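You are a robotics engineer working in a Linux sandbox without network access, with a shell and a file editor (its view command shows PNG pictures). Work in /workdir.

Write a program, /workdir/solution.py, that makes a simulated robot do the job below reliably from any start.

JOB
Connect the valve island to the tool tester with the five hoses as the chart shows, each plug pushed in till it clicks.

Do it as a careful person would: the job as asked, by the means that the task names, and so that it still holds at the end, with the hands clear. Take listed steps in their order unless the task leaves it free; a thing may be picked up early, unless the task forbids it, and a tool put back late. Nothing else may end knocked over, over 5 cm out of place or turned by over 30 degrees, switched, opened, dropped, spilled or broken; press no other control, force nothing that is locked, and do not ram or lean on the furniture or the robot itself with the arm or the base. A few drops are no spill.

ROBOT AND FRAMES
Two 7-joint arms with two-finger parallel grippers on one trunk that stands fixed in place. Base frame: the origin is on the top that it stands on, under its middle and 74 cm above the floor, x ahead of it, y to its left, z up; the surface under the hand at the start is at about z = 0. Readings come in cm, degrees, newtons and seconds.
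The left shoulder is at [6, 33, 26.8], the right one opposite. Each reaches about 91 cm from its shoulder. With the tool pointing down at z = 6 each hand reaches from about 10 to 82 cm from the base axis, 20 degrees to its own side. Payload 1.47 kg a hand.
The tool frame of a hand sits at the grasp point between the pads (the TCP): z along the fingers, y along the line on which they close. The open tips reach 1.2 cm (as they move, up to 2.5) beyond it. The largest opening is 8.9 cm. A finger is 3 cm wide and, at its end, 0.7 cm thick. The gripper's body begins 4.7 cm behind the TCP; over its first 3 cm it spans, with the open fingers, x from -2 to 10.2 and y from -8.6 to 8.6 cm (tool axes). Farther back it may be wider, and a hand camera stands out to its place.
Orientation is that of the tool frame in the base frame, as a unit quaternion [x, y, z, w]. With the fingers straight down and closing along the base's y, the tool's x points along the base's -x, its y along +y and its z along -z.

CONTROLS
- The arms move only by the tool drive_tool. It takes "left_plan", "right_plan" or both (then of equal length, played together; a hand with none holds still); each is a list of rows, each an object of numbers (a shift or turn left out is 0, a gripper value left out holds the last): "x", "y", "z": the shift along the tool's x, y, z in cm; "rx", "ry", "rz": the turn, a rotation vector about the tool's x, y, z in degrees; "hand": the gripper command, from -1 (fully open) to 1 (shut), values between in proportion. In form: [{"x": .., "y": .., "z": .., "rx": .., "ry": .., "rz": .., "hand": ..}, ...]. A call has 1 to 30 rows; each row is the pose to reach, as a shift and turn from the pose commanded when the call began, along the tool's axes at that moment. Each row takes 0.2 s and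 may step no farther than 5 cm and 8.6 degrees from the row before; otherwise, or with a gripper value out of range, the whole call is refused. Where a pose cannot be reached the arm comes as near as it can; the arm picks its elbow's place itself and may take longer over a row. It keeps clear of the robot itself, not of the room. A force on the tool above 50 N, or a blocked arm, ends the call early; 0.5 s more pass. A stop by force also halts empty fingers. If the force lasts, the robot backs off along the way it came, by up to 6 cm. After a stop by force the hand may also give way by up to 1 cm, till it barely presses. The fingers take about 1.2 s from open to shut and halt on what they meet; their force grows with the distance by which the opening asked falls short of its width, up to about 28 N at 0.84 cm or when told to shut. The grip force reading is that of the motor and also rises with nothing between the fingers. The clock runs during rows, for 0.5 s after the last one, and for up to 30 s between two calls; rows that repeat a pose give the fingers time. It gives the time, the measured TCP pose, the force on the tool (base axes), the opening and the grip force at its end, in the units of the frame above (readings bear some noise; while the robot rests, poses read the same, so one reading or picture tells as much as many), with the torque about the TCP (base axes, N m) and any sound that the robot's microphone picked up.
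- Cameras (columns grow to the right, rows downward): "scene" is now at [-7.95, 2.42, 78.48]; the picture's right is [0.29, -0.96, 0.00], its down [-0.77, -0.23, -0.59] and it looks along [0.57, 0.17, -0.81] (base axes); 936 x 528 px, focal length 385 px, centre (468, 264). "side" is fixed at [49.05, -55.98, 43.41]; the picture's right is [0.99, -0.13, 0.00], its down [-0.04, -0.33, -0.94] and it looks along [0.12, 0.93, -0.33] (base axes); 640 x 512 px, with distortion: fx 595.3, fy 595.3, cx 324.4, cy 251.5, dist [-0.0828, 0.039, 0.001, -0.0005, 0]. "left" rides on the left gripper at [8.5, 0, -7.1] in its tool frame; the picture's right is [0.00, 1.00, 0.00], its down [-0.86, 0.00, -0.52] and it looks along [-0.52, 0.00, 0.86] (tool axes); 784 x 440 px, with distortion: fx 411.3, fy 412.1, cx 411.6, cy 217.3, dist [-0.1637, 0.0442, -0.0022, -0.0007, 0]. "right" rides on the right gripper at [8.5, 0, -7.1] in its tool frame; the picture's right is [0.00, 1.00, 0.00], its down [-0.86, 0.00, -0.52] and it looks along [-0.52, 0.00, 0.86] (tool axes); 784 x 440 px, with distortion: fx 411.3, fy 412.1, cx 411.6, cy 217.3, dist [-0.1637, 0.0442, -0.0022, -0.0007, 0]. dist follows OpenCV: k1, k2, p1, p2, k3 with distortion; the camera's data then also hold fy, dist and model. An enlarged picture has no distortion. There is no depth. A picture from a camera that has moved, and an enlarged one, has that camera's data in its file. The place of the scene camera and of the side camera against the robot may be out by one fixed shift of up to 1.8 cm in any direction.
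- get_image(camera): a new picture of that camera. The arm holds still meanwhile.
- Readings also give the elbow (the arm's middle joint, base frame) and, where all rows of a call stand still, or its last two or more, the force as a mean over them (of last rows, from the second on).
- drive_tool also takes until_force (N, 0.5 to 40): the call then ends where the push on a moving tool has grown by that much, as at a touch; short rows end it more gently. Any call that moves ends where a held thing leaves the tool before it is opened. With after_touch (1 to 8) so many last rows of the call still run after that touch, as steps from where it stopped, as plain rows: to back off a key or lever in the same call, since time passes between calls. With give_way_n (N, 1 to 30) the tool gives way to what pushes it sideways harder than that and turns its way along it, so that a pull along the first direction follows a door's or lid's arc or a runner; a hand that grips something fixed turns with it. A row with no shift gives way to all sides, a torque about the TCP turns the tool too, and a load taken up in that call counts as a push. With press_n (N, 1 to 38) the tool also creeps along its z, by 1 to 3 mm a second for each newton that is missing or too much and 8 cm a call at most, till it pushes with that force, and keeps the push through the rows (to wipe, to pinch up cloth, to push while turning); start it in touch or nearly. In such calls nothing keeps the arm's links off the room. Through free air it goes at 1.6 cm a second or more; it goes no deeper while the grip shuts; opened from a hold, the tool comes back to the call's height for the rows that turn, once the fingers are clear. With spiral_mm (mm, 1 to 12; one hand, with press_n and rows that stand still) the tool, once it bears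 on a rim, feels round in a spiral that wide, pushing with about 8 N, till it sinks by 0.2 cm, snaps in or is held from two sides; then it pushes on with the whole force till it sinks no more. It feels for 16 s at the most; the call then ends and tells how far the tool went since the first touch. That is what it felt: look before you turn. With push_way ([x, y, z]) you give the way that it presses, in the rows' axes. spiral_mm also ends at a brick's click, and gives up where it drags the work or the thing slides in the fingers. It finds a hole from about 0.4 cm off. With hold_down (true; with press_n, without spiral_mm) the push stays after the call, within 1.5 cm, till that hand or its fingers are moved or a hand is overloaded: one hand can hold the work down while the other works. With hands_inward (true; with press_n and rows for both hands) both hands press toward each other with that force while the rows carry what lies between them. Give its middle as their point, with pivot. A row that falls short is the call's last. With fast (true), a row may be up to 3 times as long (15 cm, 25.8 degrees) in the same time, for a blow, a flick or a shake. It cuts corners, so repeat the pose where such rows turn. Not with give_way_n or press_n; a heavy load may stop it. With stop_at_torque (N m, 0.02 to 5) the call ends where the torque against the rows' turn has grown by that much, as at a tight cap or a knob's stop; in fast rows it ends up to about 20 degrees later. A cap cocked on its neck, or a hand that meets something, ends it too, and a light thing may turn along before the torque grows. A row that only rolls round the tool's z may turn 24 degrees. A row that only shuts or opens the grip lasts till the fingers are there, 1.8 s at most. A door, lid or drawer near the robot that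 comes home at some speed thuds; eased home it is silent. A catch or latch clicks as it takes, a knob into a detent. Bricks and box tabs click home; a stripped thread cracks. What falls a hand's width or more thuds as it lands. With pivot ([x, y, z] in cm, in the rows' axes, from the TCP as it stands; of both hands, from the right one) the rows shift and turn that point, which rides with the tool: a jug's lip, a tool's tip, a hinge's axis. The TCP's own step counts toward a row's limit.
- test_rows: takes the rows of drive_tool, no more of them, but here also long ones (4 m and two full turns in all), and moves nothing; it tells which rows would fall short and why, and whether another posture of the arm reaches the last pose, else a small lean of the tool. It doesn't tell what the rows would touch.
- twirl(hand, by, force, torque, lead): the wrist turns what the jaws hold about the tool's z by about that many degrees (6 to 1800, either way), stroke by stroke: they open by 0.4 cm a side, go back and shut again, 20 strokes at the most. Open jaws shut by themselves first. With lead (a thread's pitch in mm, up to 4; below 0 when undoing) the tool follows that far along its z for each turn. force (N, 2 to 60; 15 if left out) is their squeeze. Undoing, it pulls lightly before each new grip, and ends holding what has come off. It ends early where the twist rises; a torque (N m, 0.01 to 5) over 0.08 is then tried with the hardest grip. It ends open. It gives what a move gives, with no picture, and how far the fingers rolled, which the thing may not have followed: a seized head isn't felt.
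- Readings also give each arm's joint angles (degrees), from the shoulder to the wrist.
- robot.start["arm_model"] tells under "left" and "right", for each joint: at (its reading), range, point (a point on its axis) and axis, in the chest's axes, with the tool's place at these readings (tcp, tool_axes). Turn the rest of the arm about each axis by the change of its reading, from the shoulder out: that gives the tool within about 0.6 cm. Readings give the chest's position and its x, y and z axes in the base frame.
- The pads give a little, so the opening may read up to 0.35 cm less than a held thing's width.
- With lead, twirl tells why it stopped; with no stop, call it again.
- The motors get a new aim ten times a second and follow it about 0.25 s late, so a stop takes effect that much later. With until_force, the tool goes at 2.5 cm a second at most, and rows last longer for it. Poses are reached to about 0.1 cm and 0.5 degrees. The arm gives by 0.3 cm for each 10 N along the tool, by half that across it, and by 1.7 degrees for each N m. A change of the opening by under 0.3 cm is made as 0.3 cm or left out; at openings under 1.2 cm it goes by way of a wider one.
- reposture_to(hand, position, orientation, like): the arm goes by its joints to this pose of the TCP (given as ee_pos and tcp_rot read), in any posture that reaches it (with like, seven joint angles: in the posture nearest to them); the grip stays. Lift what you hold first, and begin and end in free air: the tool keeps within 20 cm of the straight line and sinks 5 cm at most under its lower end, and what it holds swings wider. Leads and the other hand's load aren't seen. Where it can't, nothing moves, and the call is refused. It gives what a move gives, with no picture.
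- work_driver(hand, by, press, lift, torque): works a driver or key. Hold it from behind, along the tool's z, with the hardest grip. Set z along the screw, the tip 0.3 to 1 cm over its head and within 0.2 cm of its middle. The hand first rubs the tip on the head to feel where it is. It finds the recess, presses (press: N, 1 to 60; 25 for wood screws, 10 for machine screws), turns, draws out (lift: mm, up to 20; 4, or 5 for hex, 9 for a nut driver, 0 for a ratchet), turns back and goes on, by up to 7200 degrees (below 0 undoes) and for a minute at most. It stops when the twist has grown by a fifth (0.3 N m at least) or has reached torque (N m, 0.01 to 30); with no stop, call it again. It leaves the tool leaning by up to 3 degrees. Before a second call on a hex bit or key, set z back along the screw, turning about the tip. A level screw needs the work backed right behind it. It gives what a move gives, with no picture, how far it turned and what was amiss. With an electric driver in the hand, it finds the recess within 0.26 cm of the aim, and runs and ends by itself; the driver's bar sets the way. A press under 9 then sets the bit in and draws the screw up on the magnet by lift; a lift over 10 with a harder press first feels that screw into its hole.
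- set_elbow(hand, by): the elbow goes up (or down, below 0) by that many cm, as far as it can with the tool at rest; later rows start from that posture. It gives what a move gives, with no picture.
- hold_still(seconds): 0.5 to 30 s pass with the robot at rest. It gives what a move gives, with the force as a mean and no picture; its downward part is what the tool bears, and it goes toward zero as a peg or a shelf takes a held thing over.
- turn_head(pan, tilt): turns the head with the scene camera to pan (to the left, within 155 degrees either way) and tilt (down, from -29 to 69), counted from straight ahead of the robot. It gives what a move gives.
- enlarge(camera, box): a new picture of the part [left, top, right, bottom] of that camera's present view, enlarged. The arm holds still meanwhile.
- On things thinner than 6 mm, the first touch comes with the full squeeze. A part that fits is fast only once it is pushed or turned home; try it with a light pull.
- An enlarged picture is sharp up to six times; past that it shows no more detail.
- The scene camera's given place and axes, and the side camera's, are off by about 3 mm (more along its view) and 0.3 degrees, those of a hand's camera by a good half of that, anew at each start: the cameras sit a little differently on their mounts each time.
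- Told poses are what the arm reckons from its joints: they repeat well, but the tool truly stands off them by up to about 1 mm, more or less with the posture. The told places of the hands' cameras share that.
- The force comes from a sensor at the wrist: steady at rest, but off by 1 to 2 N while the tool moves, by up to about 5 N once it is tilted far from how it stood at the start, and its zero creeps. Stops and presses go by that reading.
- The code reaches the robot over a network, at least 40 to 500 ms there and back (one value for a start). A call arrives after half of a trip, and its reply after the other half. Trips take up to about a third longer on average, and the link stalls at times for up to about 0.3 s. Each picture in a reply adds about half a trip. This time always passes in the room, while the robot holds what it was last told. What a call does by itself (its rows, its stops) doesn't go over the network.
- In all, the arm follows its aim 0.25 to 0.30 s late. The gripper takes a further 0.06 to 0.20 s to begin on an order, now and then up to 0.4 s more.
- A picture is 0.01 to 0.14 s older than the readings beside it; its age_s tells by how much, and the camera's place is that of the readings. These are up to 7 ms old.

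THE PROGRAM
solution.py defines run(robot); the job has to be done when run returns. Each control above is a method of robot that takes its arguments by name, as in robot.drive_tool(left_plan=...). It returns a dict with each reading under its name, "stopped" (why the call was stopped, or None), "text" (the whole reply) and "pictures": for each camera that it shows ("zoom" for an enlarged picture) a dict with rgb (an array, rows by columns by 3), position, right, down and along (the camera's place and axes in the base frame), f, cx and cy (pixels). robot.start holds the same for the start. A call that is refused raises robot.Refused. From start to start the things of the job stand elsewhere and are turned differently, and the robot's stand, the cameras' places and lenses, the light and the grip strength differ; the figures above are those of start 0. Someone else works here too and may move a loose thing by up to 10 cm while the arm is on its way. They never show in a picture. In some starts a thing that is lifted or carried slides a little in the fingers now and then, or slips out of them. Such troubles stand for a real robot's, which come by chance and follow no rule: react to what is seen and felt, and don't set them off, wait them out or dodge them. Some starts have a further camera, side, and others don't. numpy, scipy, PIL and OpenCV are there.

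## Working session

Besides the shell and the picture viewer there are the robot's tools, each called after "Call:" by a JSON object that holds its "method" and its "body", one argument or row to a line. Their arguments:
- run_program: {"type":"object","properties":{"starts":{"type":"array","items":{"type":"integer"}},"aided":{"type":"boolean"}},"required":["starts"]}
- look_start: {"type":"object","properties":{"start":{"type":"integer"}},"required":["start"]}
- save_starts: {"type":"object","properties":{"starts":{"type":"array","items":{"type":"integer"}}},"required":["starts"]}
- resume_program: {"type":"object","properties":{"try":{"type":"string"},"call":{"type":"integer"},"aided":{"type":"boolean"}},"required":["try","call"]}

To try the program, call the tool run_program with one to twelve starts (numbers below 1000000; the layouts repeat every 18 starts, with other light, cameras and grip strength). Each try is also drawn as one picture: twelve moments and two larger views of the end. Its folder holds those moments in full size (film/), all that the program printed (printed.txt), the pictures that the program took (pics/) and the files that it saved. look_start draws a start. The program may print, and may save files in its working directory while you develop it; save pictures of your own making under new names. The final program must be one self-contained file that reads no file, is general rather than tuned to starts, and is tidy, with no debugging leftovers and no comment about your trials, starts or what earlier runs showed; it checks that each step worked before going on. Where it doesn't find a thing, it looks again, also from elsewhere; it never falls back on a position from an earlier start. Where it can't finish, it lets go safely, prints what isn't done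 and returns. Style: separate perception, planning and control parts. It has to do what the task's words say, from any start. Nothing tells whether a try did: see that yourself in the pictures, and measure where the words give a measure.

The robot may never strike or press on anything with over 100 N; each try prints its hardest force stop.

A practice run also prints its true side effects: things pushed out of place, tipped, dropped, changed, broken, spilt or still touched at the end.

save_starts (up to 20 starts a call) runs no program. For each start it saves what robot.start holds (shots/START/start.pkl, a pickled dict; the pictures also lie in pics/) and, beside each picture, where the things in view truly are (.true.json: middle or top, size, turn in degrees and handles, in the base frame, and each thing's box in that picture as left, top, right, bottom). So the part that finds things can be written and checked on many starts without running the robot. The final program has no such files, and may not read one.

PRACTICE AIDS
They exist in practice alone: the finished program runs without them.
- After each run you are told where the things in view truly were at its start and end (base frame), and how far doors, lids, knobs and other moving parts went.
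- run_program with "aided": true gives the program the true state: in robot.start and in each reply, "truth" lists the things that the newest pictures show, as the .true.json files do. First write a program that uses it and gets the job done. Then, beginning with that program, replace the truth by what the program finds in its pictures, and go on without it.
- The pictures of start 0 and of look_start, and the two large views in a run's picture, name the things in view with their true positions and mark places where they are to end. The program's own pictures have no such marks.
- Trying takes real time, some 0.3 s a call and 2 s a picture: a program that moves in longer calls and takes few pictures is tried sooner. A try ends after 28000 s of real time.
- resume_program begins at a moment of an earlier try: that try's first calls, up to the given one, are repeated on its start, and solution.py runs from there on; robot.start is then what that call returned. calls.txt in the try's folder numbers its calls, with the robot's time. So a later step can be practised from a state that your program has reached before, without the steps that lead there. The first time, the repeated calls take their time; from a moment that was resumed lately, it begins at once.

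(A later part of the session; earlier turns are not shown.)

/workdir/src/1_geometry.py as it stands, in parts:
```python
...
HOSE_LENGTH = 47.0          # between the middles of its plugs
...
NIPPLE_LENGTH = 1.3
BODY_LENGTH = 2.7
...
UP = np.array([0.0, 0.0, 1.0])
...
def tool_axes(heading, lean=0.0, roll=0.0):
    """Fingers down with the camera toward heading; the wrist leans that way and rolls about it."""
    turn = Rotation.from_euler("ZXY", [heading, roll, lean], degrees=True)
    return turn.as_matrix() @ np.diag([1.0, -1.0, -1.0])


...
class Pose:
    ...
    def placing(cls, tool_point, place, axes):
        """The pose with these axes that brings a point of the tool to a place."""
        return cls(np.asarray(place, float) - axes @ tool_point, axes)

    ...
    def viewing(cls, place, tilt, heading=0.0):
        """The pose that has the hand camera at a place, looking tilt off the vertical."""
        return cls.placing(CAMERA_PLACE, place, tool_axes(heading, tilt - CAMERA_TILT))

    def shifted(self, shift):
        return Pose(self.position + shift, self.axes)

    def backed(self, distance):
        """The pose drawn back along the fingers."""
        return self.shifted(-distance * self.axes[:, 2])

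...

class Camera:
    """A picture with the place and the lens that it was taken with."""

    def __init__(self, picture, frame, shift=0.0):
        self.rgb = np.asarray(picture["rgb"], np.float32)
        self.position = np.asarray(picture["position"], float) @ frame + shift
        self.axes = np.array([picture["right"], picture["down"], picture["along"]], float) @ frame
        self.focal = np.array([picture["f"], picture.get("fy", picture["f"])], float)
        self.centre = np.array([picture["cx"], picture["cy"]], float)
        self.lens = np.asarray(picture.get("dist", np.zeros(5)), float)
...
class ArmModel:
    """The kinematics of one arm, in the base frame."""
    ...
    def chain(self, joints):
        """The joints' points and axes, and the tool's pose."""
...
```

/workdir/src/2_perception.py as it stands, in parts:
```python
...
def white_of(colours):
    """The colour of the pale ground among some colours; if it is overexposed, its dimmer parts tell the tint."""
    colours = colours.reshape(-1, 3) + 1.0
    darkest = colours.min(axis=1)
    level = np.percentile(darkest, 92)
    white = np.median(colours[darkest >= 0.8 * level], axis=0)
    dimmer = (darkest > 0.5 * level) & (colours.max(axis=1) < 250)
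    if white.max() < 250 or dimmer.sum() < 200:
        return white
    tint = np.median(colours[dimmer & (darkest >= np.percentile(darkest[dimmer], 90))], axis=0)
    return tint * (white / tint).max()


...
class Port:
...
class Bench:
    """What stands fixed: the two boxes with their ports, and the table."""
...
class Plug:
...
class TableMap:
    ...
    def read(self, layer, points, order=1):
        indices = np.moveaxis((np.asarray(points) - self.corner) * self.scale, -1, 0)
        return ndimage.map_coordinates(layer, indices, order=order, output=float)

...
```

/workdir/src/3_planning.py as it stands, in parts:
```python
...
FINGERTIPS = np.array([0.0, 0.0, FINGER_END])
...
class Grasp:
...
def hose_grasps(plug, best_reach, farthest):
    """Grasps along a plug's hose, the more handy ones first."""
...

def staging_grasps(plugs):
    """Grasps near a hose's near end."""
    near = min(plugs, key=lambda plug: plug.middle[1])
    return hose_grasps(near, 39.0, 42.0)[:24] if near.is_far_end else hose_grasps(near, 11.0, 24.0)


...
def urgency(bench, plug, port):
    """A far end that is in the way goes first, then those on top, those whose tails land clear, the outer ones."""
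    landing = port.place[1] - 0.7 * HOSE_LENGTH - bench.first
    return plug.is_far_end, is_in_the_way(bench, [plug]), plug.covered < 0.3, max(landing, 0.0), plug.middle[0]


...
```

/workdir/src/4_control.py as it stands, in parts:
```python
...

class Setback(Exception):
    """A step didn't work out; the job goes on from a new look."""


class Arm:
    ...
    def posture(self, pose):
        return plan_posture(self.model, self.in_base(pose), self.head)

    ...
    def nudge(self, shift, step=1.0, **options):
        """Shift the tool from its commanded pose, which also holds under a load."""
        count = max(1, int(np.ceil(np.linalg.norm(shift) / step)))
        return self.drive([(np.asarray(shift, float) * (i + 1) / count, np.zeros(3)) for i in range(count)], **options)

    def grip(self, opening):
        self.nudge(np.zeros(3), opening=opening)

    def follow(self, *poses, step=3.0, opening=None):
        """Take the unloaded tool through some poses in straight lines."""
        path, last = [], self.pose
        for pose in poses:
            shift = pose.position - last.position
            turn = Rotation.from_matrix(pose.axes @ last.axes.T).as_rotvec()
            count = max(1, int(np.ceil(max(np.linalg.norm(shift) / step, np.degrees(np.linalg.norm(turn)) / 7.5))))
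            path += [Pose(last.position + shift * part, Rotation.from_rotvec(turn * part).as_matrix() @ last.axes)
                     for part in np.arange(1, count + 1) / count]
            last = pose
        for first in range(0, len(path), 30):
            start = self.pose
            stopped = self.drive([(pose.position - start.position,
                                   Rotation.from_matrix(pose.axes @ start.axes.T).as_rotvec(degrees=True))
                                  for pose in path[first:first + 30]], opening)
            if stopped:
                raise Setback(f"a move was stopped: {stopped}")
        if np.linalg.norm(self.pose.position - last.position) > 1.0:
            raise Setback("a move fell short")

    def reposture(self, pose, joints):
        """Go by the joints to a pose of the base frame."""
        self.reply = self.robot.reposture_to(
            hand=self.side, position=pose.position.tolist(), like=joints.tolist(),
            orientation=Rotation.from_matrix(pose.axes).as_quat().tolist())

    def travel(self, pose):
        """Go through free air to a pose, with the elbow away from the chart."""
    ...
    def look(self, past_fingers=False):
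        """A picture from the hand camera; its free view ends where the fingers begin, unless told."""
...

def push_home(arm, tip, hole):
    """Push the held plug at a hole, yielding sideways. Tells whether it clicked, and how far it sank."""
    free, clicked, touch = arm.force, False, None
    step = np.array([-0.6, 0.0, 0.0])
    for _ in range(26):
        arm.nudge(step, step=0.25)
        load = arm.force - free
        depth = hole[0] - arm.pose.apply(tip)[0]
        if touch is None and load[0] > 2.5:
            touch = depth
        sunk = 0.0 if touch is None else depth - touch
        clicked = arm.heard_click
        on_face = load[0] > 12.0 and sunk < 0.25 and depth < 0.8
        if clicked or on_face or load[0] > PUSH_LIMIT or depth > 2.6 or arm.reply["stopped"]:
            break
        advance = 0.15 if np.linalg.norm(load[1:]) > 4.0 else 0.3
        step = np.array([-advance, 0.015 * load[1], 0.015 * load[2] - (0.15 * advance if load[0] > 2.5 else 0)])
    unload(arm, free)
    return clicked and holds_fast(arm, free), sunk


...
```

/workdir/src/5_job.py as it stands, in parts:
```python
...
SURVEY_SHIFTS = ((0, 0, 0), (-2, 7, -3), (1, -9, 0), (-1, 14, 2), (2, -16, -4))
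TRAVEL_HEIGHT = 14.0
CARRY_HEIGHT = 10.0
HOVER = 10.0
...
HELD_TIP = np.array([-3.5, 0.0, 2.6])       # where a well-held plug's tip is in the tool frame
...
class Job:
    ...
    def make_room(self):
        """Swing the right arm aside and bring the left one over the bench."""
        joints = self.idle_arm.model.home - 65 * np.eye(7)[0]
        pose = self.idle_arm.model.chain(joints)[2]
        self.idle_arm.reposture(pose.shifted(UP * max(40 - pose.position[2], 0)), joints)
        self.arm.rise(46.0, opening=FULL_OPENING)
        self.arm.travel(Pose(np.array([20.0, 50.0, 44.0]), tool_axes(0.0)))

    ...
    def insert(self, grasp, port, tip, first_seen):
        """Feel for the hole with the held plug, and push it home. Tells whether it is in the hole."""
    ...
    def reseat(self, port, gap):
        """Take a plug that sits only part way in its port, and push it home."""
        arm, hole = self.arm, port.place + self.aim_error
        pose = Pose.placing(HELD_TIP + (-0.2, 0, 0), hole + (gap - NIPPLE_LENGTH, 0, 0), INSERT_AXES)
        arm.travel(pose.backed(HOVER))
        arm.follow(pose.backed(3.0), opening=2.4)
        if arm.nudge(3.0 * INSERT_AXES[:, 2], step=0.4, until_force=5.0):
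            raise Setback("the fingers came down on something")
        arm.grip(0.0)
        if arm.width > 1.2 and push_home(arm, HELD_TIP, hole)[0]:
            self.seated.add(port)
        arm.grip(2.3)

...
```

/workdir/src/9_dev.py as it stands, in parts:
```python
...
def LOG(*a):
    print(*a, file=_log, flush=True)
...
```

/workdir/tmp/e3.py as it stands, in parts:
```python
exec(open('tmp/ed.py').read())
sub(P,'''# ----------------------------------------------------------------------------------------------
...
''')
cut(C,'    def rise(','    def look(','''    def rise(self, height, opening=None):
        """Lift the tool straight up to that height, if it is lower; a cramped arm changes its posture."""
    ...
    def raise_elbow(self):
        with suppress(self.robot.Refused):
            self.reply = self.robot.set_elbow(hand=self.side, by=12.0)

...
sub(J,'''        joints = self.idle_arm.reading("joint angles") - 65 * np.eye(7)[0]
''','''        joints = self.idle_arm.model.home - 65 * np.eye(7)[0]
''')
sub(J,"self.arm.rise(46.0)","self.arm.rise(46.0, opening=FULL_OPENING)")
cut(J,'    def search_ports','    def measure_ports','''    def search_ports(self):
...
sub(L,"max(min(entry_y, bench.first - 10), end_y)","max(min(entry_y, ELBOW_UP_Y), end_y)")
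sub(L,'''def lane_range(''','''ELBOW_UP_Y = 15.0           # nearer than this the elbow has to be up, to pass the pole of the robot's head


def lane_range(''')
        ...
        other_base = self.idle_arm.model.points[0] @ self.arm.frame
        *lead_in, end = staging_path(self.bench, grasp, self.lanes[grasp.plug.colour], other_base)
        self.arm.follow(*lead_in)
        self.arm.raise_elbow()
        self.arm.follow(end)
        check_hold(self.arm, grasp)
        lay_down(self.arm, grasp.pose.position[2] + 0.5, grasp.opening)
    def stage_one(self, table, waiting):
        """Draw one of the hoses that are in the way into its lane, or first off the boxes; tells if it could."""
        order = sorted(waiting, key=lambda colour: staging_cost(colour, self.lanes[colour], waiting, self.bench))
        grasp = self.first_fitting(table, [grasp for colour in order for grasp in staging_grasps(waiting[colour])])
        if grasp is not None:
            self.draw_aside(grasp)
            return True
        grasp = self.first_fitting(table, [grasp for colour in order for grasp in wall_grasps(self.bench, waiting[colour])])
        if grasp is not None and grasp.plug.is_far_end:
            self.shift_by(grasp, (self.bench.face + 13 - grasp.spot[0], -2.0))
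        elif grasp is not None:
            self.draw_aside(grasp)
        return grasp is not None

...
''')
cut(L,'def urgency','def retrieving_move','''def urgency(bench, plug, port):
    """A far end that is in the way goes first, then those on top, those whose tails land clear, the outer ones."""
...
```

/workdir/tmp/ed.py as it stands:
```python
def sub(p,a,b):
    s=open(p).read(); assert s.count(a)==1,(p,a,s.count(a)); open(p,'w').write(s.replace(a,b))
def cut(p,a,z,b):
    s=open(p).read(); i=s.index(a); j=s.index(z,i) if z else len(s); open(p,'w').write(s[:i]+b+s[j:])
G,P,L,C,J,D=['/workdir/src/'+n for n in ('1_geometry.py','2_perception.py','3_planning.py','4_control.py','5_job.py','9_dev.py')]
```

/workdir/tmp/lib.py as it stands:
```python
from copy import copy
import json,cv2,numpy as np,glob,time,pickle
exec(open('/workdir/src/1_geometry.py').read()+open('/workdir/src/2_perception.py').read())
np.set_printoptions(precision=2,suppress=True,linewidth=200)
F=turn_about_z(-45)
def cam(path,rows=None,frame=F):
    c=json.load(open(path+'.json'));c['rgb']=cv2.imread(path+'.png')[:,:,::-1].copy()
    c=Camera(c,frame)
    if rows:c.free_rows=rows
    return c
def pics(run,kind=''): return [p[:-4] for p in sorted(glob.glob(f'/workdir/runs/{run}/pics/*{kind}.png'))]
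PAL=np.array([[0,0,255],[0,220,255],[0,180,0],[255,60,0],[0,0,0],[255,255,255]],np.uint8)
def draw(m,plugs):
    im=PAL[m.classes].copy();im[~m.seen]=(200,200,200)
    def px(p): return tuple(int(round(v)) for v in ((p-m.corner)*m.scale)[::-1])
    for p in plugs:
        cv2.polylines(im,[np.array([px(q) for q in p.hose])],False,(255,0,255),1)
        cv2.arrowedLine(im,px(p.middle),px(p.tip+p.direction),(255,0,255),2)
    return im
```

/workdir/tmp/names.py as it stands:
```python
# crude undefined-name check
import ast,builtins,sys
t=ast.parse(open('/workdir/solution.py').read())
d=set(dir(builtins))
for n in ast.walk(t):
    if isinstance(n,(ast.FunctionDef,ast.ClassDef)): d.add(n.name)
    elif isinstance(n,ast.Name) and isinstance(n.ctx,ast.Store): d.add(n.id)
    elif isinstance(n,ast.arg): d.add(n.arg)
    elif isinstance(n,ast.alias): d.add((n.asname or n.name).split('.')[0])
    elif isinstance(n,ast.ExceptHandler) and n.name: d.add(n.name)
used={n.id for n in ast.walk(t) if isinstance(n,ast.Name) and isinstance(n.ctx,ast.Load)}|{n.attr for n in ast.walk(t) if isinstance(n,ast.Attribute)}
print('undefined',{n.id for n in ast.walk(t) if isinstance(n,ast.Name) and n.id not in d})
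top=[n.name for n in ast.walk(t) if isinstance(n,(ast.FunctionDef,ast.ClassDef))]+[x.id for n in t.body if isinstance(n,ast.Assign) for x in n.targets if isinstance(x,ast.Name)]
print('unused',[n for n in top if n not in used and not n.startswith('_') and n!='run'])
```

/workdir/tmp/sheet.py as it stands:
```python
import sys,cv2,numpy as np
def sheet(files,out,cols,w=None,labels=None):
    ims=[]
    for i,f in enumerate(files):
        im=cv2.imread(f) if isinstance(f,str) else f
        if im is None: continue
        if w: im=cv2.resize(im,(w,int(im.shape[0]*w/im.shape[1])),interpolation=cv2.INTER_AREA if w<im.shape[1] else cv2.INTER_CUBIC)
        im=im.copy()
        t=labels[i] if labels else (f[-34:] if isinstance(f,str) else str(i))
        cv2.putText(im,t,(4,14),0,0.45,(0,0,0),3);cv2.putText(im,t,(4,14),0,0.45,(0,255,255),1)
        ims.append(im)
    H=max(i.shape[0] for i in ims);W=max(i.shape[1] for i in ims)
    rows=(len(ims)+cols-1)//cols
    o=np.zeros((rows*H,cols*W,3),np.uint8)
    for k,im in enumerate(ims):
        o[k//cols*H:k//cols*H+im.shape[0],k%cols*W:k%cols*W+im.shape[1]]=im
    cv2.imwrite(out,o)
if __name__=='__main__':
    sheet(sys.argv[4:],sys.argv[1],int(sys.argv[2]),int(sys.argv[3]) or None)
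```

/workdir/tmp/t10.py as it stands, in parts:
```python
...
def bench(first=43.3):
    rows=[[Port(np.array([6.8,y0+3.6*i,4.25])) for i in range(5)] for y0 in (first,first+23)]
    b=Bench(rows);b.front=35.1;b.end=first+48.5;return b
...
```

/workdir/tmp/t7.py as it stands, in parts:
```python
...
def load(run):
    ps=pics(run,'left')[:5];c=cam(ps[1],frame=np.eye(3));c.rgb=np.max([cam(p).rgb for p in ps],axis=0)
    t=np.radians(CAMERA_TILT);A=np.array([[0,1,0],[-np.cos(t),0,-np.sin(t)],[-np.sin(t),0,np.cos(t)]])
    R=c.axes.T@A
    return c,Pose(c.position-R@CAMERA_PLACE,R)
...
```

View /workdir/tmp/s.jpg

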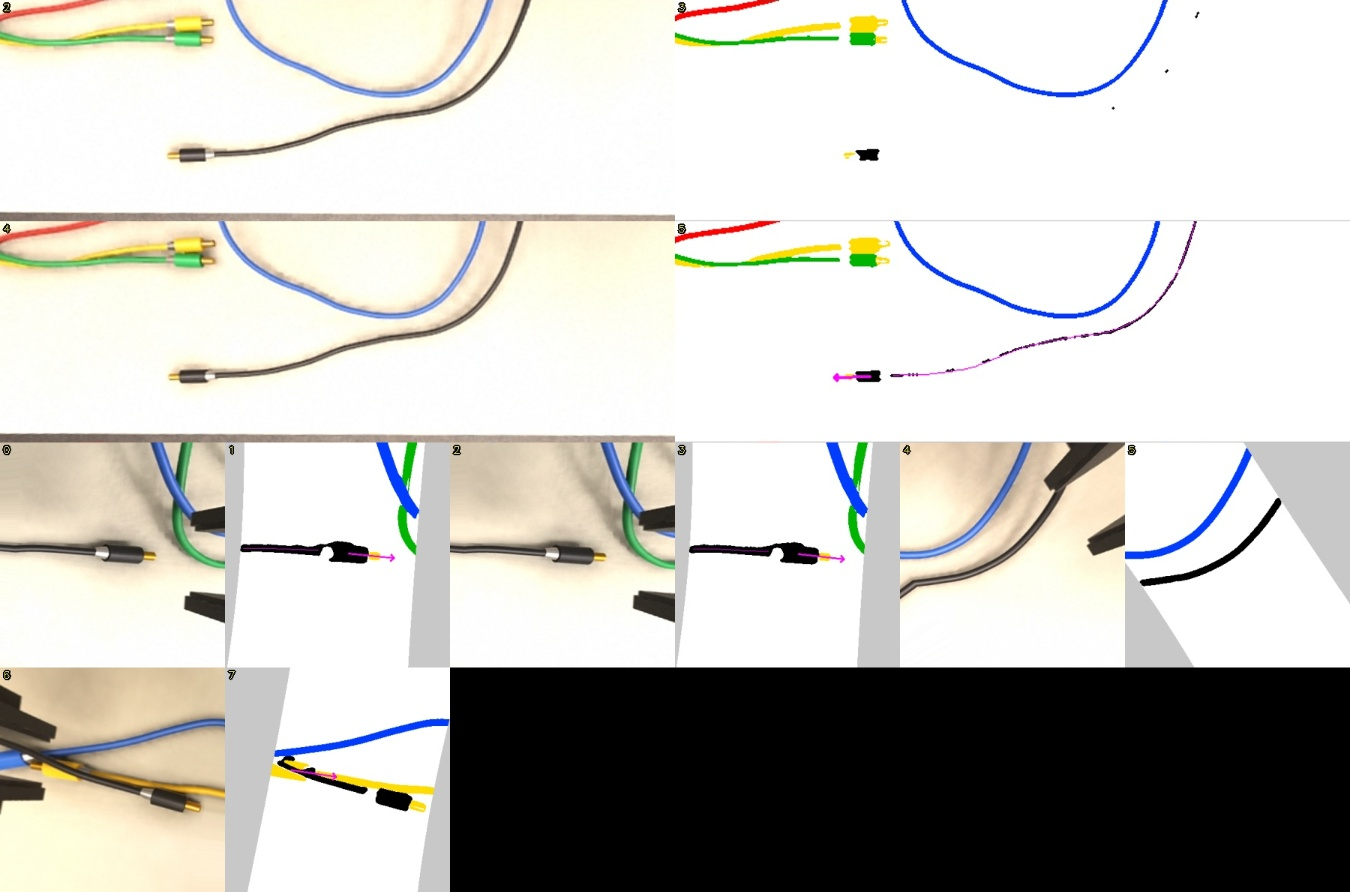

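```bash
cd /workdir && python3 - <<'E'
exec(open('tmp/ed.py').read())
cut(P,'    dimmer = (darkest > 0.5','    return tint *','''    dimmer = colours[(darkest >= 0.68 * level) & (colours.max(axis=1) < 250)]
    if white.max() < 250 or len(dimmer) < 200:
        return white
    tint = np.median(dimmer, axis=0)
''')
sub(G,'''class Camera:
''','''def waypoints(start, poses, step, turn_step):
    """Poses at most a step and a turn apart, on straight lines from a start through some poses."""
    path = []
    for last, pose in zip([start, *poses], poses):
        shift = pose.position - last.position
        turn = Rotation.from_matrix(pose.axes @ last.axes.T).as_rotvec()
        count = int(np.ceil(max(np.linalg.norm(shift) / step, np.degrees(np.linalg.norm(turn)) / turn_step, 1)))
        path += [Pose(last.position + shift * part, Rotation.from_rotvec(turn * part).as_matrix() @ last.axes)
                 for part in np.arange(1, count + 1) / count]
    return path


class Camera:
''')
cut(C,'        path, last = [], self.pose','        for first in range','''        path = waypoints(self.pose, poses, step, 7.5)
''')
sub(C,'''self.pose.position - last.position) > 1.0''','''self.pose.position - path[-1].position) > 1.0''')
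cut(C,'    def rise(self','    def look(','''    def glide(self, *poses):
        """Go low over the table in short planned moves; near the robot the arm's own choice of posture jams it."""
        for pose in waypoints(self.pose, poses, 7.0, 25.0):
            self.travel(pose)

    def rise(self, height, opening=None):
        """Lift the tool to that height, if it is lower: straight up, or away from the robot if that is in the way."""
        pose = self.pose
        if pose.position[2] < height - 0.5 or opening is not None:
            goal = pose.shifted(UP * max(height - pose.position[2], 0))
            try:
                self.follow(goal, opening=opening)
            except Setback:
                self.follow(goal.shifted([2.0, max(CRAMPED_Y - pose.position[1], 0), 0.0]))

''')
sub(C,'''class Setback(Exception):''','''CRAMPED_Y = 25.0            # nearer than this, the robot's own body may be in the arm's way


class Setback(Exception):''')
sub(C,'def push_home(arm, tip, hole):','def push_home(arm, tip, hole, entered=False):')
sub(C,'on_face = load[0] > 12.0 and','on_face = not entered and load[0] > 12.0 and')
sub(J,'push_home(arm, HELD_TIP, hole)[0]','push_home(arm, HELD_TIP, hole, entered=True)[0]')
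sub(J,'''        *lead_in, end = staging_path(self.bench, grasp, self.lanes[grasp.plug.colour], other_base)
        self.arm.follow(*lead_in)
        self.arm.raise_elbow()
        self.arm.follow(end)
''','''        self.arm.follow(grasp.pose.backed(5.0))
        self.arm.glide(*staging_path(self.bench, grasp, self.lanes[grasp.plug.colour], other_base))
''')
sub(L,'''ELBOW_UP_Y = 15.0           # nearer than this the elbow has to be up, to pass the pole of the robot's head
''','''WHOLE_LENGTH = HOSE_LENGTH + BODY_LENGTH + NIPPLE_LENGTH
NEAREST_Y = 4.0             # the hand stays this far along the bench, clear of the robot's pole and other arm
''')
cut(L,'def staging_grasps(','def urgency(','''def staging_grasps(bench, plugs):
    """Grasps near a hose's near end, from which one pull takes it far enough."""
    near = min(plugs, key=lambda plug: plug.middle[1])
    reach = max(11.0, WHOLE_LENGTH + NEAREST_Y + 1.0 - bench.first)
    if near.is_far_end:
        return hose_grasps(near, WHOLE_LENGTH - reach, 42.0)[:24]
    return hose_grasps(near, reach, 26.0)


def staging_path(bench, grasp, lane, obstacle):
    """The fingers' way that draws a hose into its lane, with its far tip just beside the boxes."""
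    end_x = lane + 0.4 * (lane_range(bench)[1] - lane)
    far_tip = max(bench.first - 1.0, obstacle[1] + 7.5 + WHOLE_LENGTH if end_x > obstacle[0] - 8 else -np.inf)
    end_y = max(far_tip - (grasp.reach if grasp.plug.is_far_end else WHOLE_LENGTH - grasp.reach), NEAREST_Y - 1)
    entry_y = max(grasp.spot[1] - max(5.0, 0.6 * abs(lane - grasp.spot[0])), end_y)
    entry_x = np.interp(entry_y, (end_y, end_y + 22), (end_x, lane))
    if entry_y > bench.first - 6:
        entry_x = max(entry_x, bench.face + 7.5)
    axes = tool_axes(90.0 * np.sign(grasp.heading))
    return [Pose.placing(FINGERTIPS, [x, y, 5.0], axes) for x, y in ((entry_x, entry_y), (end_x, end_y))]


''')
sub(J,'staging_grasps(waiting[colour])','staging_grasps(self.bench, waiting[colour])')
cut(J,'        joints = self.idle_arm.model.home - 65','        self.arm.rise(46.0','''        model = self.idle_arm.model
        for part in (0.25, 0.5, 0.75, 1.0):
            joints = model.home + part * np.r_[PARKED - model.home[:6], 0.0]
            self.idle_arm.reposture(model.chain(joints)[2], joints)
''')
sub(J,'TRAVEL_HEIGHT = 14.0','''PARKED = np.array([-110.0, -15.0, 0.0, 95.0, 0.0, 100.0])    # the idle arm, drawn in and turned aside
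TRAVEL_HEIGHT = 14.0''')
E
python3 tmp/names.py; cat mk.sh
python3 - <<'E'
exec(open('/workdir/tmp/lib.py').read())
st=pickle.load(open('/workdir/shots/14/start.pkl','rb'));m=ArmModel(st['arm_model']['right'],np.array(st['chest position']))
for part in (0,.25,.5,.75,1):
    q=m.home+part*np.r_[np.array([-110.0, -15.0, 0.0, 95.0, 0.0, 100.0])-m.home[:6],0];p,a,t=m.chain(q);print(t.position@F,t.axes[:,2],p[3]@F)
E
```

```text
undefined set()
unused []
#!/bin/bash
cd /workdir
if [ "$1" = clean ]; then cat src/[1-5]_*.py > solution.py; else cat src/[1-5]_*.py src/9_dev.py $1 > solution.py; fi
python3 -m py_compile solution.py
[33.08 36.36 29.09] [ 0.  0. -1.] [30.44 -6.29 53.51]
[62.89 18.87 33.82] [-0.   -0.03 -1.  ] [ 34.39 -12.57  55.02]
[ 74.35 -11.    38.2 ] [-0.02 -0.03 -1.  ] [ 33.03 -18.06  56.03]
[ 65.39 -38.79  42.08] [-0.03 -0.01 -1.  ] [ 29.07 -19.54  56.51]
[ 43.4  -53.03  45.34] [ 0.  0. -1.] [ 26.51 -16.8   56.44]
```

```bash
cd /workdir && python3 - <<'E'
exec(open('tmp/ed.py').read())
cut(J,'        for part in (0.25','            self.idle_arm.reposture','''        for shoulder in np.linspace(model.home[0], PARKED[0], 4):
            joints = np.r_[shoulder, PARKED[1:], model.home[6]]
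''')
E
cat > tmp/x1.py <<'E'

def _run(robot):
    job = Job(robot); arm = job.arm
    job.make_room()
    for pan in (-60, -130):
        robot.turn_head(pan=pan, tilt=35); robot.get_image(camera='scene')
    robot.turn_head(pan=16, tilt=54)
    rows=[[Port(np.array([6.8,y0+3.6*i,4.25])) for i in range(5)] for y0 in (38.3,61.3)]
    b=Bench(rows);b.front=35.1;b.end=87
    sv = Pose.viewing([29.8, 45, 50], 21)
    for lane, spot in ((10.4,(12,32)),(14.7,(17,38)),(19,(22,30)),(27.6,(30,40))):
        try:
            arm.travel(sv); arm.grip(1.0)
            g = Grasp(Plug(0,np.array(spot),np.array([0,-1.])), np.array(spot,float), np.array([0,-1.]), 11, 1.7, 90)
            arm.travel(g.pose.backed(HOVER)); arm.follow(g.pose.backed(5.0))
            arm.glide(*staging_path(b, g, lane, np.array([27.6,-19])))
            arm.nudge(-4*UP); arm.rise(14)
        except Setback: arm.rise(20)
    for spot,h in (((13,13),90),((17,11),90),((20,6),90),((27,5),90),((11,20),90),((17,11),-90),((25,8),-90),((11,22),-90),((22,15),0)):
        try:
            arm.travel(sv); LOG('## hover', spot, h)
            g = Grasp(Plug(0,np.array(spot),np.array([0,-1.])), np.array(spot,float), np.array([0,-1.]), 11, 1.7, h)
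            LOG('   plan', arm.posture(g.pose.backed(HOVER)), arm.posture(g.pose))
            arm.travel(g.pose.backed(HOVER)); arm.follow(g.pose.backed(1.5)); arm.rise(14)
        except Setback: arm.rise(20)
    arm.travel(sv)
E
./mk.sh tmp/x1.py
```

```text
(no output)
```

Call:
{"method": "run_program", "body": {
  "starts": [2,14]
}}

```text
start 2: the program ran to its end; ended at 188 s after 97 calls; force stops 0; side effects: none; picture: runs/017_start2/film.png
truly, at the start (base frame, cm): blue hose middle [40.0, 24.6, 0.4]; blue hose plug middle [24.0, 8.3, 0.7], turned 135.0 degrees; blue hose plug middle [56.1, 40.8, 0.7], turned 135.0 degrees; green hose middle [42.2, 20.0, 0.4]; green hose plug middle [26.8, 3.1, 0.7], turned -43.0 degrees; green hose plug middle [57.7, 36.7, 0.7], turned 137.0 degrees; red hose middle [63.8, 17.6, 0.4]; red hose plug middle [47.7, 1.5, 0.7], turned 135.0 degrees; red hose plug middle [80.1, 33.7, 0.7], turned 135.0 degrees; yellow hose middle [51.6, 16.2, 0.6]; yellow hose plug middle [35.2, 0.4, 0.7], turned 132.0 degrees; yellow hose plug middle [66.1, 33.5, 0.7], turned 134.0 degrees; black hose middle [57.5, 20.5, 0.5]; black hose plug middle [43.2, 2.7, 0.7], turned -40.0 degrees; black hose plug middle [73.6, 36.7, 0.7], turned -49.0 degrees; air line chart middle [31.6, 49.0, 16.8], turned 45.0 degrees
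truly, at the end (base frame, cm): blue hose middle [40.0, 24.6, 0.4]; blue hose plug middle [24.0, 8.3, 0.7], turned 135.0 degrees; blue hose plug middle [56.1, 40.8, 0.7], turned 135.0 degrees; green hose middle [42.2, 20.0, 0.4]; green hose plug middle [26.8, 3.1, 0.7], turned -43.0 degrees; green hose plug middle [57.7, 36.7, 0.7], turned 137.0 degrees; red hose middle [63.8, 17.6, 0.4]; red hose plug middle [47.7, 1.5, 0.7], turned 135.0 degrees; red hose plug middle [80.1, 33.7, 0.7], turned 135.0 degrees; yellow hose middle [51.6, 16.2, 0.6]; yellow hose plug middle [35.2, 0.4, 0.7], turned 132.0 degrees; yellow hose plug middle [66.1, 33.5, 0.7], turned 134.0 degrees; black hose middle [57.5, 20.5, 0.5]; black hose plug middle [43.2, 2.7, 0.7], turned -40.0 degrees; black hose plug middle [73.6, 36.7, 0.7], turned -49.0 degrees

start 14: the program ran to its end; ended at 201 s after 98 calls; force stops 0; side effects: none; picture: runs/017_start14/film.png
truly, at the start (base frame, cm): blue hose middle [56.0, 27.0, 0.4]; blue hose plug middle [39.7, 11.1, 0.7], turned 134.0 degrees; blue hose plug middle [72.5, 42.9, 0.7], turned 134.0 degrees; green hose middle [49.0, 27.8, 0.4]; green hose plug middle [34.0, 10.5, 0.7], turned -41.0 degrees; green hose plug middle [64.0, 45.0, 0.7], turned 139.0 degrees; red hose middle [64.6, 21.1, 0.4]; red hose plug middle [49.0, 4.3, 0.7], turned 137.0 degrees; red hose plug middle [80.2, 37.7, 0.7], turned 137.0 degrees; yellow hose middle [44.1, 31.0, 0.4]; yellow hose plug middle [29.0, 13.9, 0.7], turned -42.0 degrees; yellow hose plug middle [59.4, 48.0, 0.7], turned -42.0 degrees; black hose middle [56.1, 18.3, 0.4]; black hose plug middle [41.1, 1.1, 0.7], turned -41.0 degrees; black hose plug middle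 [71.4, 35.3, 0.7], turned 139.0 degrees; air line chart middle [31.3, 53.8, 16.8], turned 50.0 degrees
truly, at the end (base frame, cm): blue hose middle [56.0, 27.0, 0.4]; blue hose plug middle [39.7, 11.1, 0.7], turned 134.0 degrees; blue hose plug middle [72.5, 42.9, 0.7], turned 134.0 degrees; green hose middle [49.0, 27.8, 0.4]; green hose plug middle [34.0, 10.5, 0.7], turned -41.0 degrees; green hose plug middle [64.0, 45.0, 0.7], turned 139.0 degrees; red hose middle [64.6, 21.1, 0.4]; red hose plug middle [49.0, 4.3, 0.7], turned 137.0 degrees; red hose plug middle [80.2, 37.7, 0.7], turned 137.0 degrees; yellow hose middle [44.1, 31.0, 0.4]; yellow hose plug middle [29.0, 13.9, 0.7], turned -42.0 degrees; yellow hose plug middle [59.4, 48.0, 0.7], turned -42.0 degrees; black hose middle [56.1, 18.3, 0.4]; black hose plug middle [41.1, 1.1, 0.7], turned -41.0 degrees; black hose plug middle [71.4, 35.3, 0.7], turned 139.0 degrees
```

```bash
cd /workdir && sed -E 's/F \[[^]]*\] w [0-9.]+//; s/<[a-z_<]*//' runs/017_start2/log.txt | cut -c1-170; grep -c "REFUS\|SETB" runs/017_start14/log.txt; python3 - <<'E'
import sys;sys.path.insert(0,'/workdir/tmp')
from sheet import sheet
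import glob
fs=sorted(glob.glob('/workdir/runs/017_start*/pics/*scene.png'))
sheet([f for f in fs if '000_' not in f],'/workdir/tmp/s.jpg',2,700)
E
```

```text
1 1.4 make_room p [-1.65 54.74 31.36] h-135  q [-47, -35, 26, 130, 14, 81, 152]
2 3.9 make_room p [-1.64 54.74 31.36] h-135  q [-47, -35, 26, 130, 14, 81, 152]
3 5.6 make_room p [-1.63 54.73 31.36] h-135  q [-47, -35, 26, 130, 14, 81, 152]
4 8.0 make_room p [-1.65 54.74 31.36] h-135  q [-47, -35, 26, 130, 14, 81, 152]
5 9.7 follow p [-1.66 54.75 46.04] h-135  q [-49, -27, 23, 101, 11, 103, 154]
6 15.0 travel p [20.01 49.92 43.98] h-0  q [86, 39, -111, 80, 38, 111, -59]
7 17.0 _run><_run_code p [19.99 49.96 43.98] h-0  q 
8 get_image _run><_run_code
9 19.1 _run><_run_code p [19.98 49.95 43.98] h-0  q 
10 get_image _run><_run_code
11 22.1 _run><_run_code p [19.99 49.96 43.98] h-0  q 
12 23.3 travel p [22.73 44.99 41.49] h-0  q [103, 44, -121, 96, 47, 100, -57]
13 25.3 nudge p [22.72 44.99 41.47] h-0  q 
14 28.0 travel p [11.94 32.03 12.45] h90  q [149, 51, -113, 152, 51, 65, 41]
15 29.1 follow p [12.02 31.9   7.56] h90  q [144, 47, -102, 154, 58, 56, 39]
16 30.1 travel p [10.39 27.01  7.51] h90  q [158, 50, -105, 158, 60, 58, 47]
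17 31.2 travel p [12.16 20.92  7.51] h90  q [164, 42, -102, 154, 54, 52, 61]
18 REFUSED reposture_to travel it found no way there; nothing moved
19 32.6 follow p [13.82 15.07  7.49] h90  q [164, 42, -95, 147, 56, 54, 69]
20 34.1 travel p [15.55  8.96  7.54] h90  q [158, 16, -84, 143, 26, 38, 98]
21 36.6 travel p [17.3   2.96  7.52] h90  q [79, 8, 0, 134, 0, 37, 124]
22 38.0 nudge p [17.28  2.97  3.46] h90  q 
23 39.5 follow p [17.28  3.05 14.04] h90  q [78, 0, 0, 131, 0, 47, 124]
24 43.9 travel p [22.69 45.02 41.51] h-0  q [103, 44, -121, 96, 47, 101, -57]
25 44.7 nudge p [22.69 45.02 41.53] h0  q 
26 47.5 travel p [16.94 37.96 12.47] h90  q [132, 33, -105, 142, 40, 55, 42]
27 48.5 follow p [17.08 38.05  7.53] h90  q [121, 29, -90, 144, 43, 45, 41]
28 49.7 travel p [14.67 32.99  7.44] h90  q [139, 33, -99, 151, 48, 46, 45]
29 50.7 travel p [15.68 26.94  7.48] h90  q [146, 40, -97, 148, 54, 52, 51]
30 51.8 travel p [16.81 20.98  7.52] h90  q [152, 32, -94, 146, 46, 46, 65]
31 52.9 travel p [17.79 14.96  7.52] h90  q [152, 24, -86, 142, 37, 42, 81]
32 54.1 travel p [18.82  8.99  7.56] h90  q [138, 15, -66, 137, 23, 39, 98]
33 55.7 travel p [19.83  2.96  7.47] h90  q [107, 14, -30, 129, 11, 39, 114]
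34 57.1 nudge p [19.9   2.94  3.43] h90  q 
35 58.5 follow p [19.9   3.03 14.11] h90  q [108, 5, -31, 126, 3, 48, 119]
36 62.7 travel p [22.63 45.03 41.61] h-0  q [103, 44, -121, 96, 47, 101, -57]
37 63.6 nudge p [22.65 45.02 41.57] h-0  q 
38 66.6 travel p [22.   29.95 12.48] h90  q [133, 31, -95, 135, 39, 54, 57]
39 67.6 follow p [21.96 30.07  7.5 ] h90  q [123, 31, -81, 137, 44, 47, 54]
40 68.8 travel p [18.96 25.04  7.5 ] h90  q [140, 31, -89, 143, 45, 46, 60]
41 69.8 travel p [19.86 19.45  7.53] h90  q [142, 31, -85, 140, 45, 46, 69]
42 70.9 travel p [20.69 13.99  7.51] h90  q [139, 23, -75, 136, 34, 42, 83]
43 72.2 travel p [21.57  8.49  7.54] h90  q [124, 17, -54, 131, 22, 40, 98]
44 73.6 travel p [22.47  2.97  7.47] h90  q [100, 17, -25, 124, 11, 40, 112]
45 75.0 nudge p [22.49  3.02  3.47] h90  q 
46 76.4 follow p [22.35  3.08 14.03] h90  q [100, 9, -25, 122, 5, 49, 116]
47 80.6 travel p [22.71 44.99 41.54] h-0  q [103, 44, -121, 96, 47, 100, -57]
48 81.4 nudge p [22.71 44.99 41.56] h-0  q 
49 84.2 travel p [30.02 39.99 12.51] h90  q [97, 45, -78, 113, 49, 65, 42]
50 85.2 follow p [29.98 40.08  7.49] h90  q [93, 47, -71, 115, 54, 60, 39]
51 86.3 travel p [27.56 34.9   7.45] h90  q [99, 32, -66, 124, 40, 49, 52]
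52 87.3 travel p [27.56 28.6   7.52] h90  q [108, 32, -67, 125, 41, 48, 60]
53 88.4 travel p [27.61 22.24  7.5 ] h90  q [109, 26, -59, 126, 32, 45, 73]
54 89.4 travel p [27.59 15.78  7.53] h90  q [113, 27, -56, 123, 32, 46, 81]
55 90.5 travel p [27.63  9.47  7.5 ] h90  q [105, 24, -41, 119, 22, 43, 95]
56 91.8 travel p [27.61  2.99  7.55] h90  q [90, 23, -18, 113, 10, 44, 110]
57 93.3 nudge p [27.55  2.96  3.45] h90  q 
58 94.7 follow p [27.56  3.06 14.07] h90  q [90, 17, -18, 111, 6, 52, 113]
59 98.8 travel p [22.66 45.01 41.58] h0  q [103, 44, -121, 96, 47, 101, -57]
## hover (13, 13) 90
   plan [-159.4    19.94 -130.77  148.82   20.91   46.46   98.31] [147.95  16.78 -72.76 151.42  35.75  28.13  88.49]
60 REFUSED reposture_to travel it found no way there; nothing moved
61 103.1 follow p [12.86 13.05 12.35] h90  q [160, 85, -107, 142, 72, 96, 60]
62 104.3 follow p [12.96 13.    4.01] h90  q [160, 84, -92, 145, 84, 86, 60]
63 105.7 follow p [12.96 12.99 14.05] h90  q [160, 80, -109, 141, 69, 94, 61]
64 108.8 travel p [22.6  45.04 41.54] h0  q [103, 44, -121, 96, 47, 101, -57]
## hover (17, 11) 90
   plan [-52.29   9.01 122.17 140.68 -10.87  44.66 122.97] [129.2   19.45 -55.87 142.63  33.07  30.35  90.57]
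65 114.4 travel p [17.   11.02 12.48] h90  q [-48, 9, 118, 140, -12, 45, 123]
66 115.6 follow p [17.06 11.02  4.06] h90  q [-51, -14, 123, 143, 23, 30, 97]
67 117.0 follow p [17.01 10.99 13.94] h90  q [-46, 14, 116, 139, -18, 48, 128]
68 122.9 travel p [22.65 45.02 41.5 ] h0  q [103, 44, -121, 96, 47, 100, -57]
## hover (20, 6) 90
   plan [148.57  15.85 -76.44 130.02  20.89  48.1  103.34] [100.45  18.88 -25.46 133.48  16.1   30.32 107.2 ]
69 126.9 travel p [20.03  5.98 12.48] h90  q [147, 14, -75, 130, 19, 47, 104]
70 128.1 follow p [20.03  6.07  3.98] h90  q [129, 26, -55, 131, 35, 38, 93]
71 129.5 follow p [19.96  6.16 13.98] h90  q [152, 11, -80, 129, 15, 49, 107]
72 133.6 travel p [22.69 45.05 41.48] h0  q [103, 44, -121, 96, 47, 100, -57]
## hover (27, 5) 90
   plan [114.6   21.53 -46.92 115.05  20.02  51.6  101.99] [ 88.3   27.54 -17.49 118.35  13.71  35.98 106.52]
73 137.5 travel p [27.    4.88 12.5 ] h90  q [116, 22, -49, 114, 21, 52, 100]
74 138.8 follow p [27.1   5.25  3.95] h90  q [110, 31, -41, 117, 30, 42, 94]
75 140.2 follow p [26.97  5.19 14.02] h90  q [117, 20, -50, 114, 19, 53, 102]
76 144.1 travel p [22.69 45.01 41.53] h0  q [103, 44, -121, 96, 47, 101, -57]
## hover (11, 20) 90
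   plan [-165.85   31.07 -133.62  155.95   29.01   50.42   81.63] [158.18  32.   -88.54 156.88  58.82  38.25  62.51]
77 REFUSED reposture_to travel it found no way there; nothing moved
78 148.2 follow p [10.91 19.98 12.57] h90  q [157, 84, -110, 150, 69, 95, 49]
79 149.4 follow p [10.9  20.03  3.97] h90  q [158, 86, -93, 153, 85, 88, 49]
80 150.8 follow p [10.94 20.02 14.01] h90  q [156, 84, -113, 149, 67, 96, 50]
81 153.8 travel p [22.67 45.   41.53] h0  q [103, 44, -121, 96, 47, 101, -57]
## hover (17, 11) -90
   plan [-52.31   9.02 122.18 140.68 -10.87  44.66 -57.03] [129.2   19.45 -55.88 142.63  33.07  30.35 -89.44]
82 159.3 travel p [17.02 10.98 12.48] h-90  q [-47, 10, 117, 140, -13, 45, -55]
83 160.7 follow p [17.01 11.05  4.04] h-90  q [-50, -14, 122, 143, 24, 31, -83]
84 162.1 follow p [16.92 11.04 13.97] h-90  q [-43, 16, 114, 139, -19, 49, -50]
85 167.5 travel p [22.61 44.97 41.57] h-0  q [103, 44, -121, 96, 47, 101, -57]
## hover (25, 8) -90
   plan [124.54  18.3  -58.24 122.19  20.49  49.76 -80.93] [105.85  27.47 -36.68 124.66  27.97  36.01 -85.86]
86 169.7 travel p [25.    7.98 12.49] h-90  q [120, 16, -53, 122, 17, 48, -78]
87 170.9 follow p [25.    8.02  4.04] h-90  q [112, 27, -43, 124, 30, 39, -87]
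88 172.5 follow p [24.97  8.07 14.  ] h-90  q [121, 14, -54, 121, 15, 51, -77]
89 174.6 travel p [22.67 45.   41.53] h0  q [103, 44, -121, 96, 47, 101, -57]
## hover (11, 22) -90
   plan [ 166.67   56.91 -113.53  153.42   54.73   70.21 -122.49] [ 155.63   39.99  -88.95  156.78   65.63   44.86 -125.42]
90 176.7 travel p [10.95 22.02 12.45] h-90  q [167, 56, -113, 153, 54, 69, -122]
91 177.9 follow p [10.97 22.01  4.01] h-90  q [158, 49, -93, 156, 67, 55, -126]
92 179.3 follow p [10.97 22.01 14.01] h-90  q [167, 56, -116, 152, 51, 71, -121]
93 181.6 travel p [22.66 45.05 41.59] h0  q [103, 44, -121, 96, 47, 101, -57]
## hover (22, 15) 0
   plan [147.79  23.01 -88.25 132.78  30.34  50.65  -5.68] [111.21  22.17 -46.92 136.    31.08  32.29  -5.51]
94 183.4 travel p [22.01 14.96 12.49] h0  q [147, 22, -88, 132, 29, 50, -4]
95 184.7 follow p [21.96 15.02  3.98] h-0  q [126, 28, -63, 134, 42, 39, -13]
96 186.1 follow p [22.05 15.04 14.06] h-0  q [152, 20, -93, 132, 26, 51, -3]
97 187.9 travel p [22.7  45.03 41.59] h-0  q [103, 44, -121, 96, 47, 101, -57]
4
```

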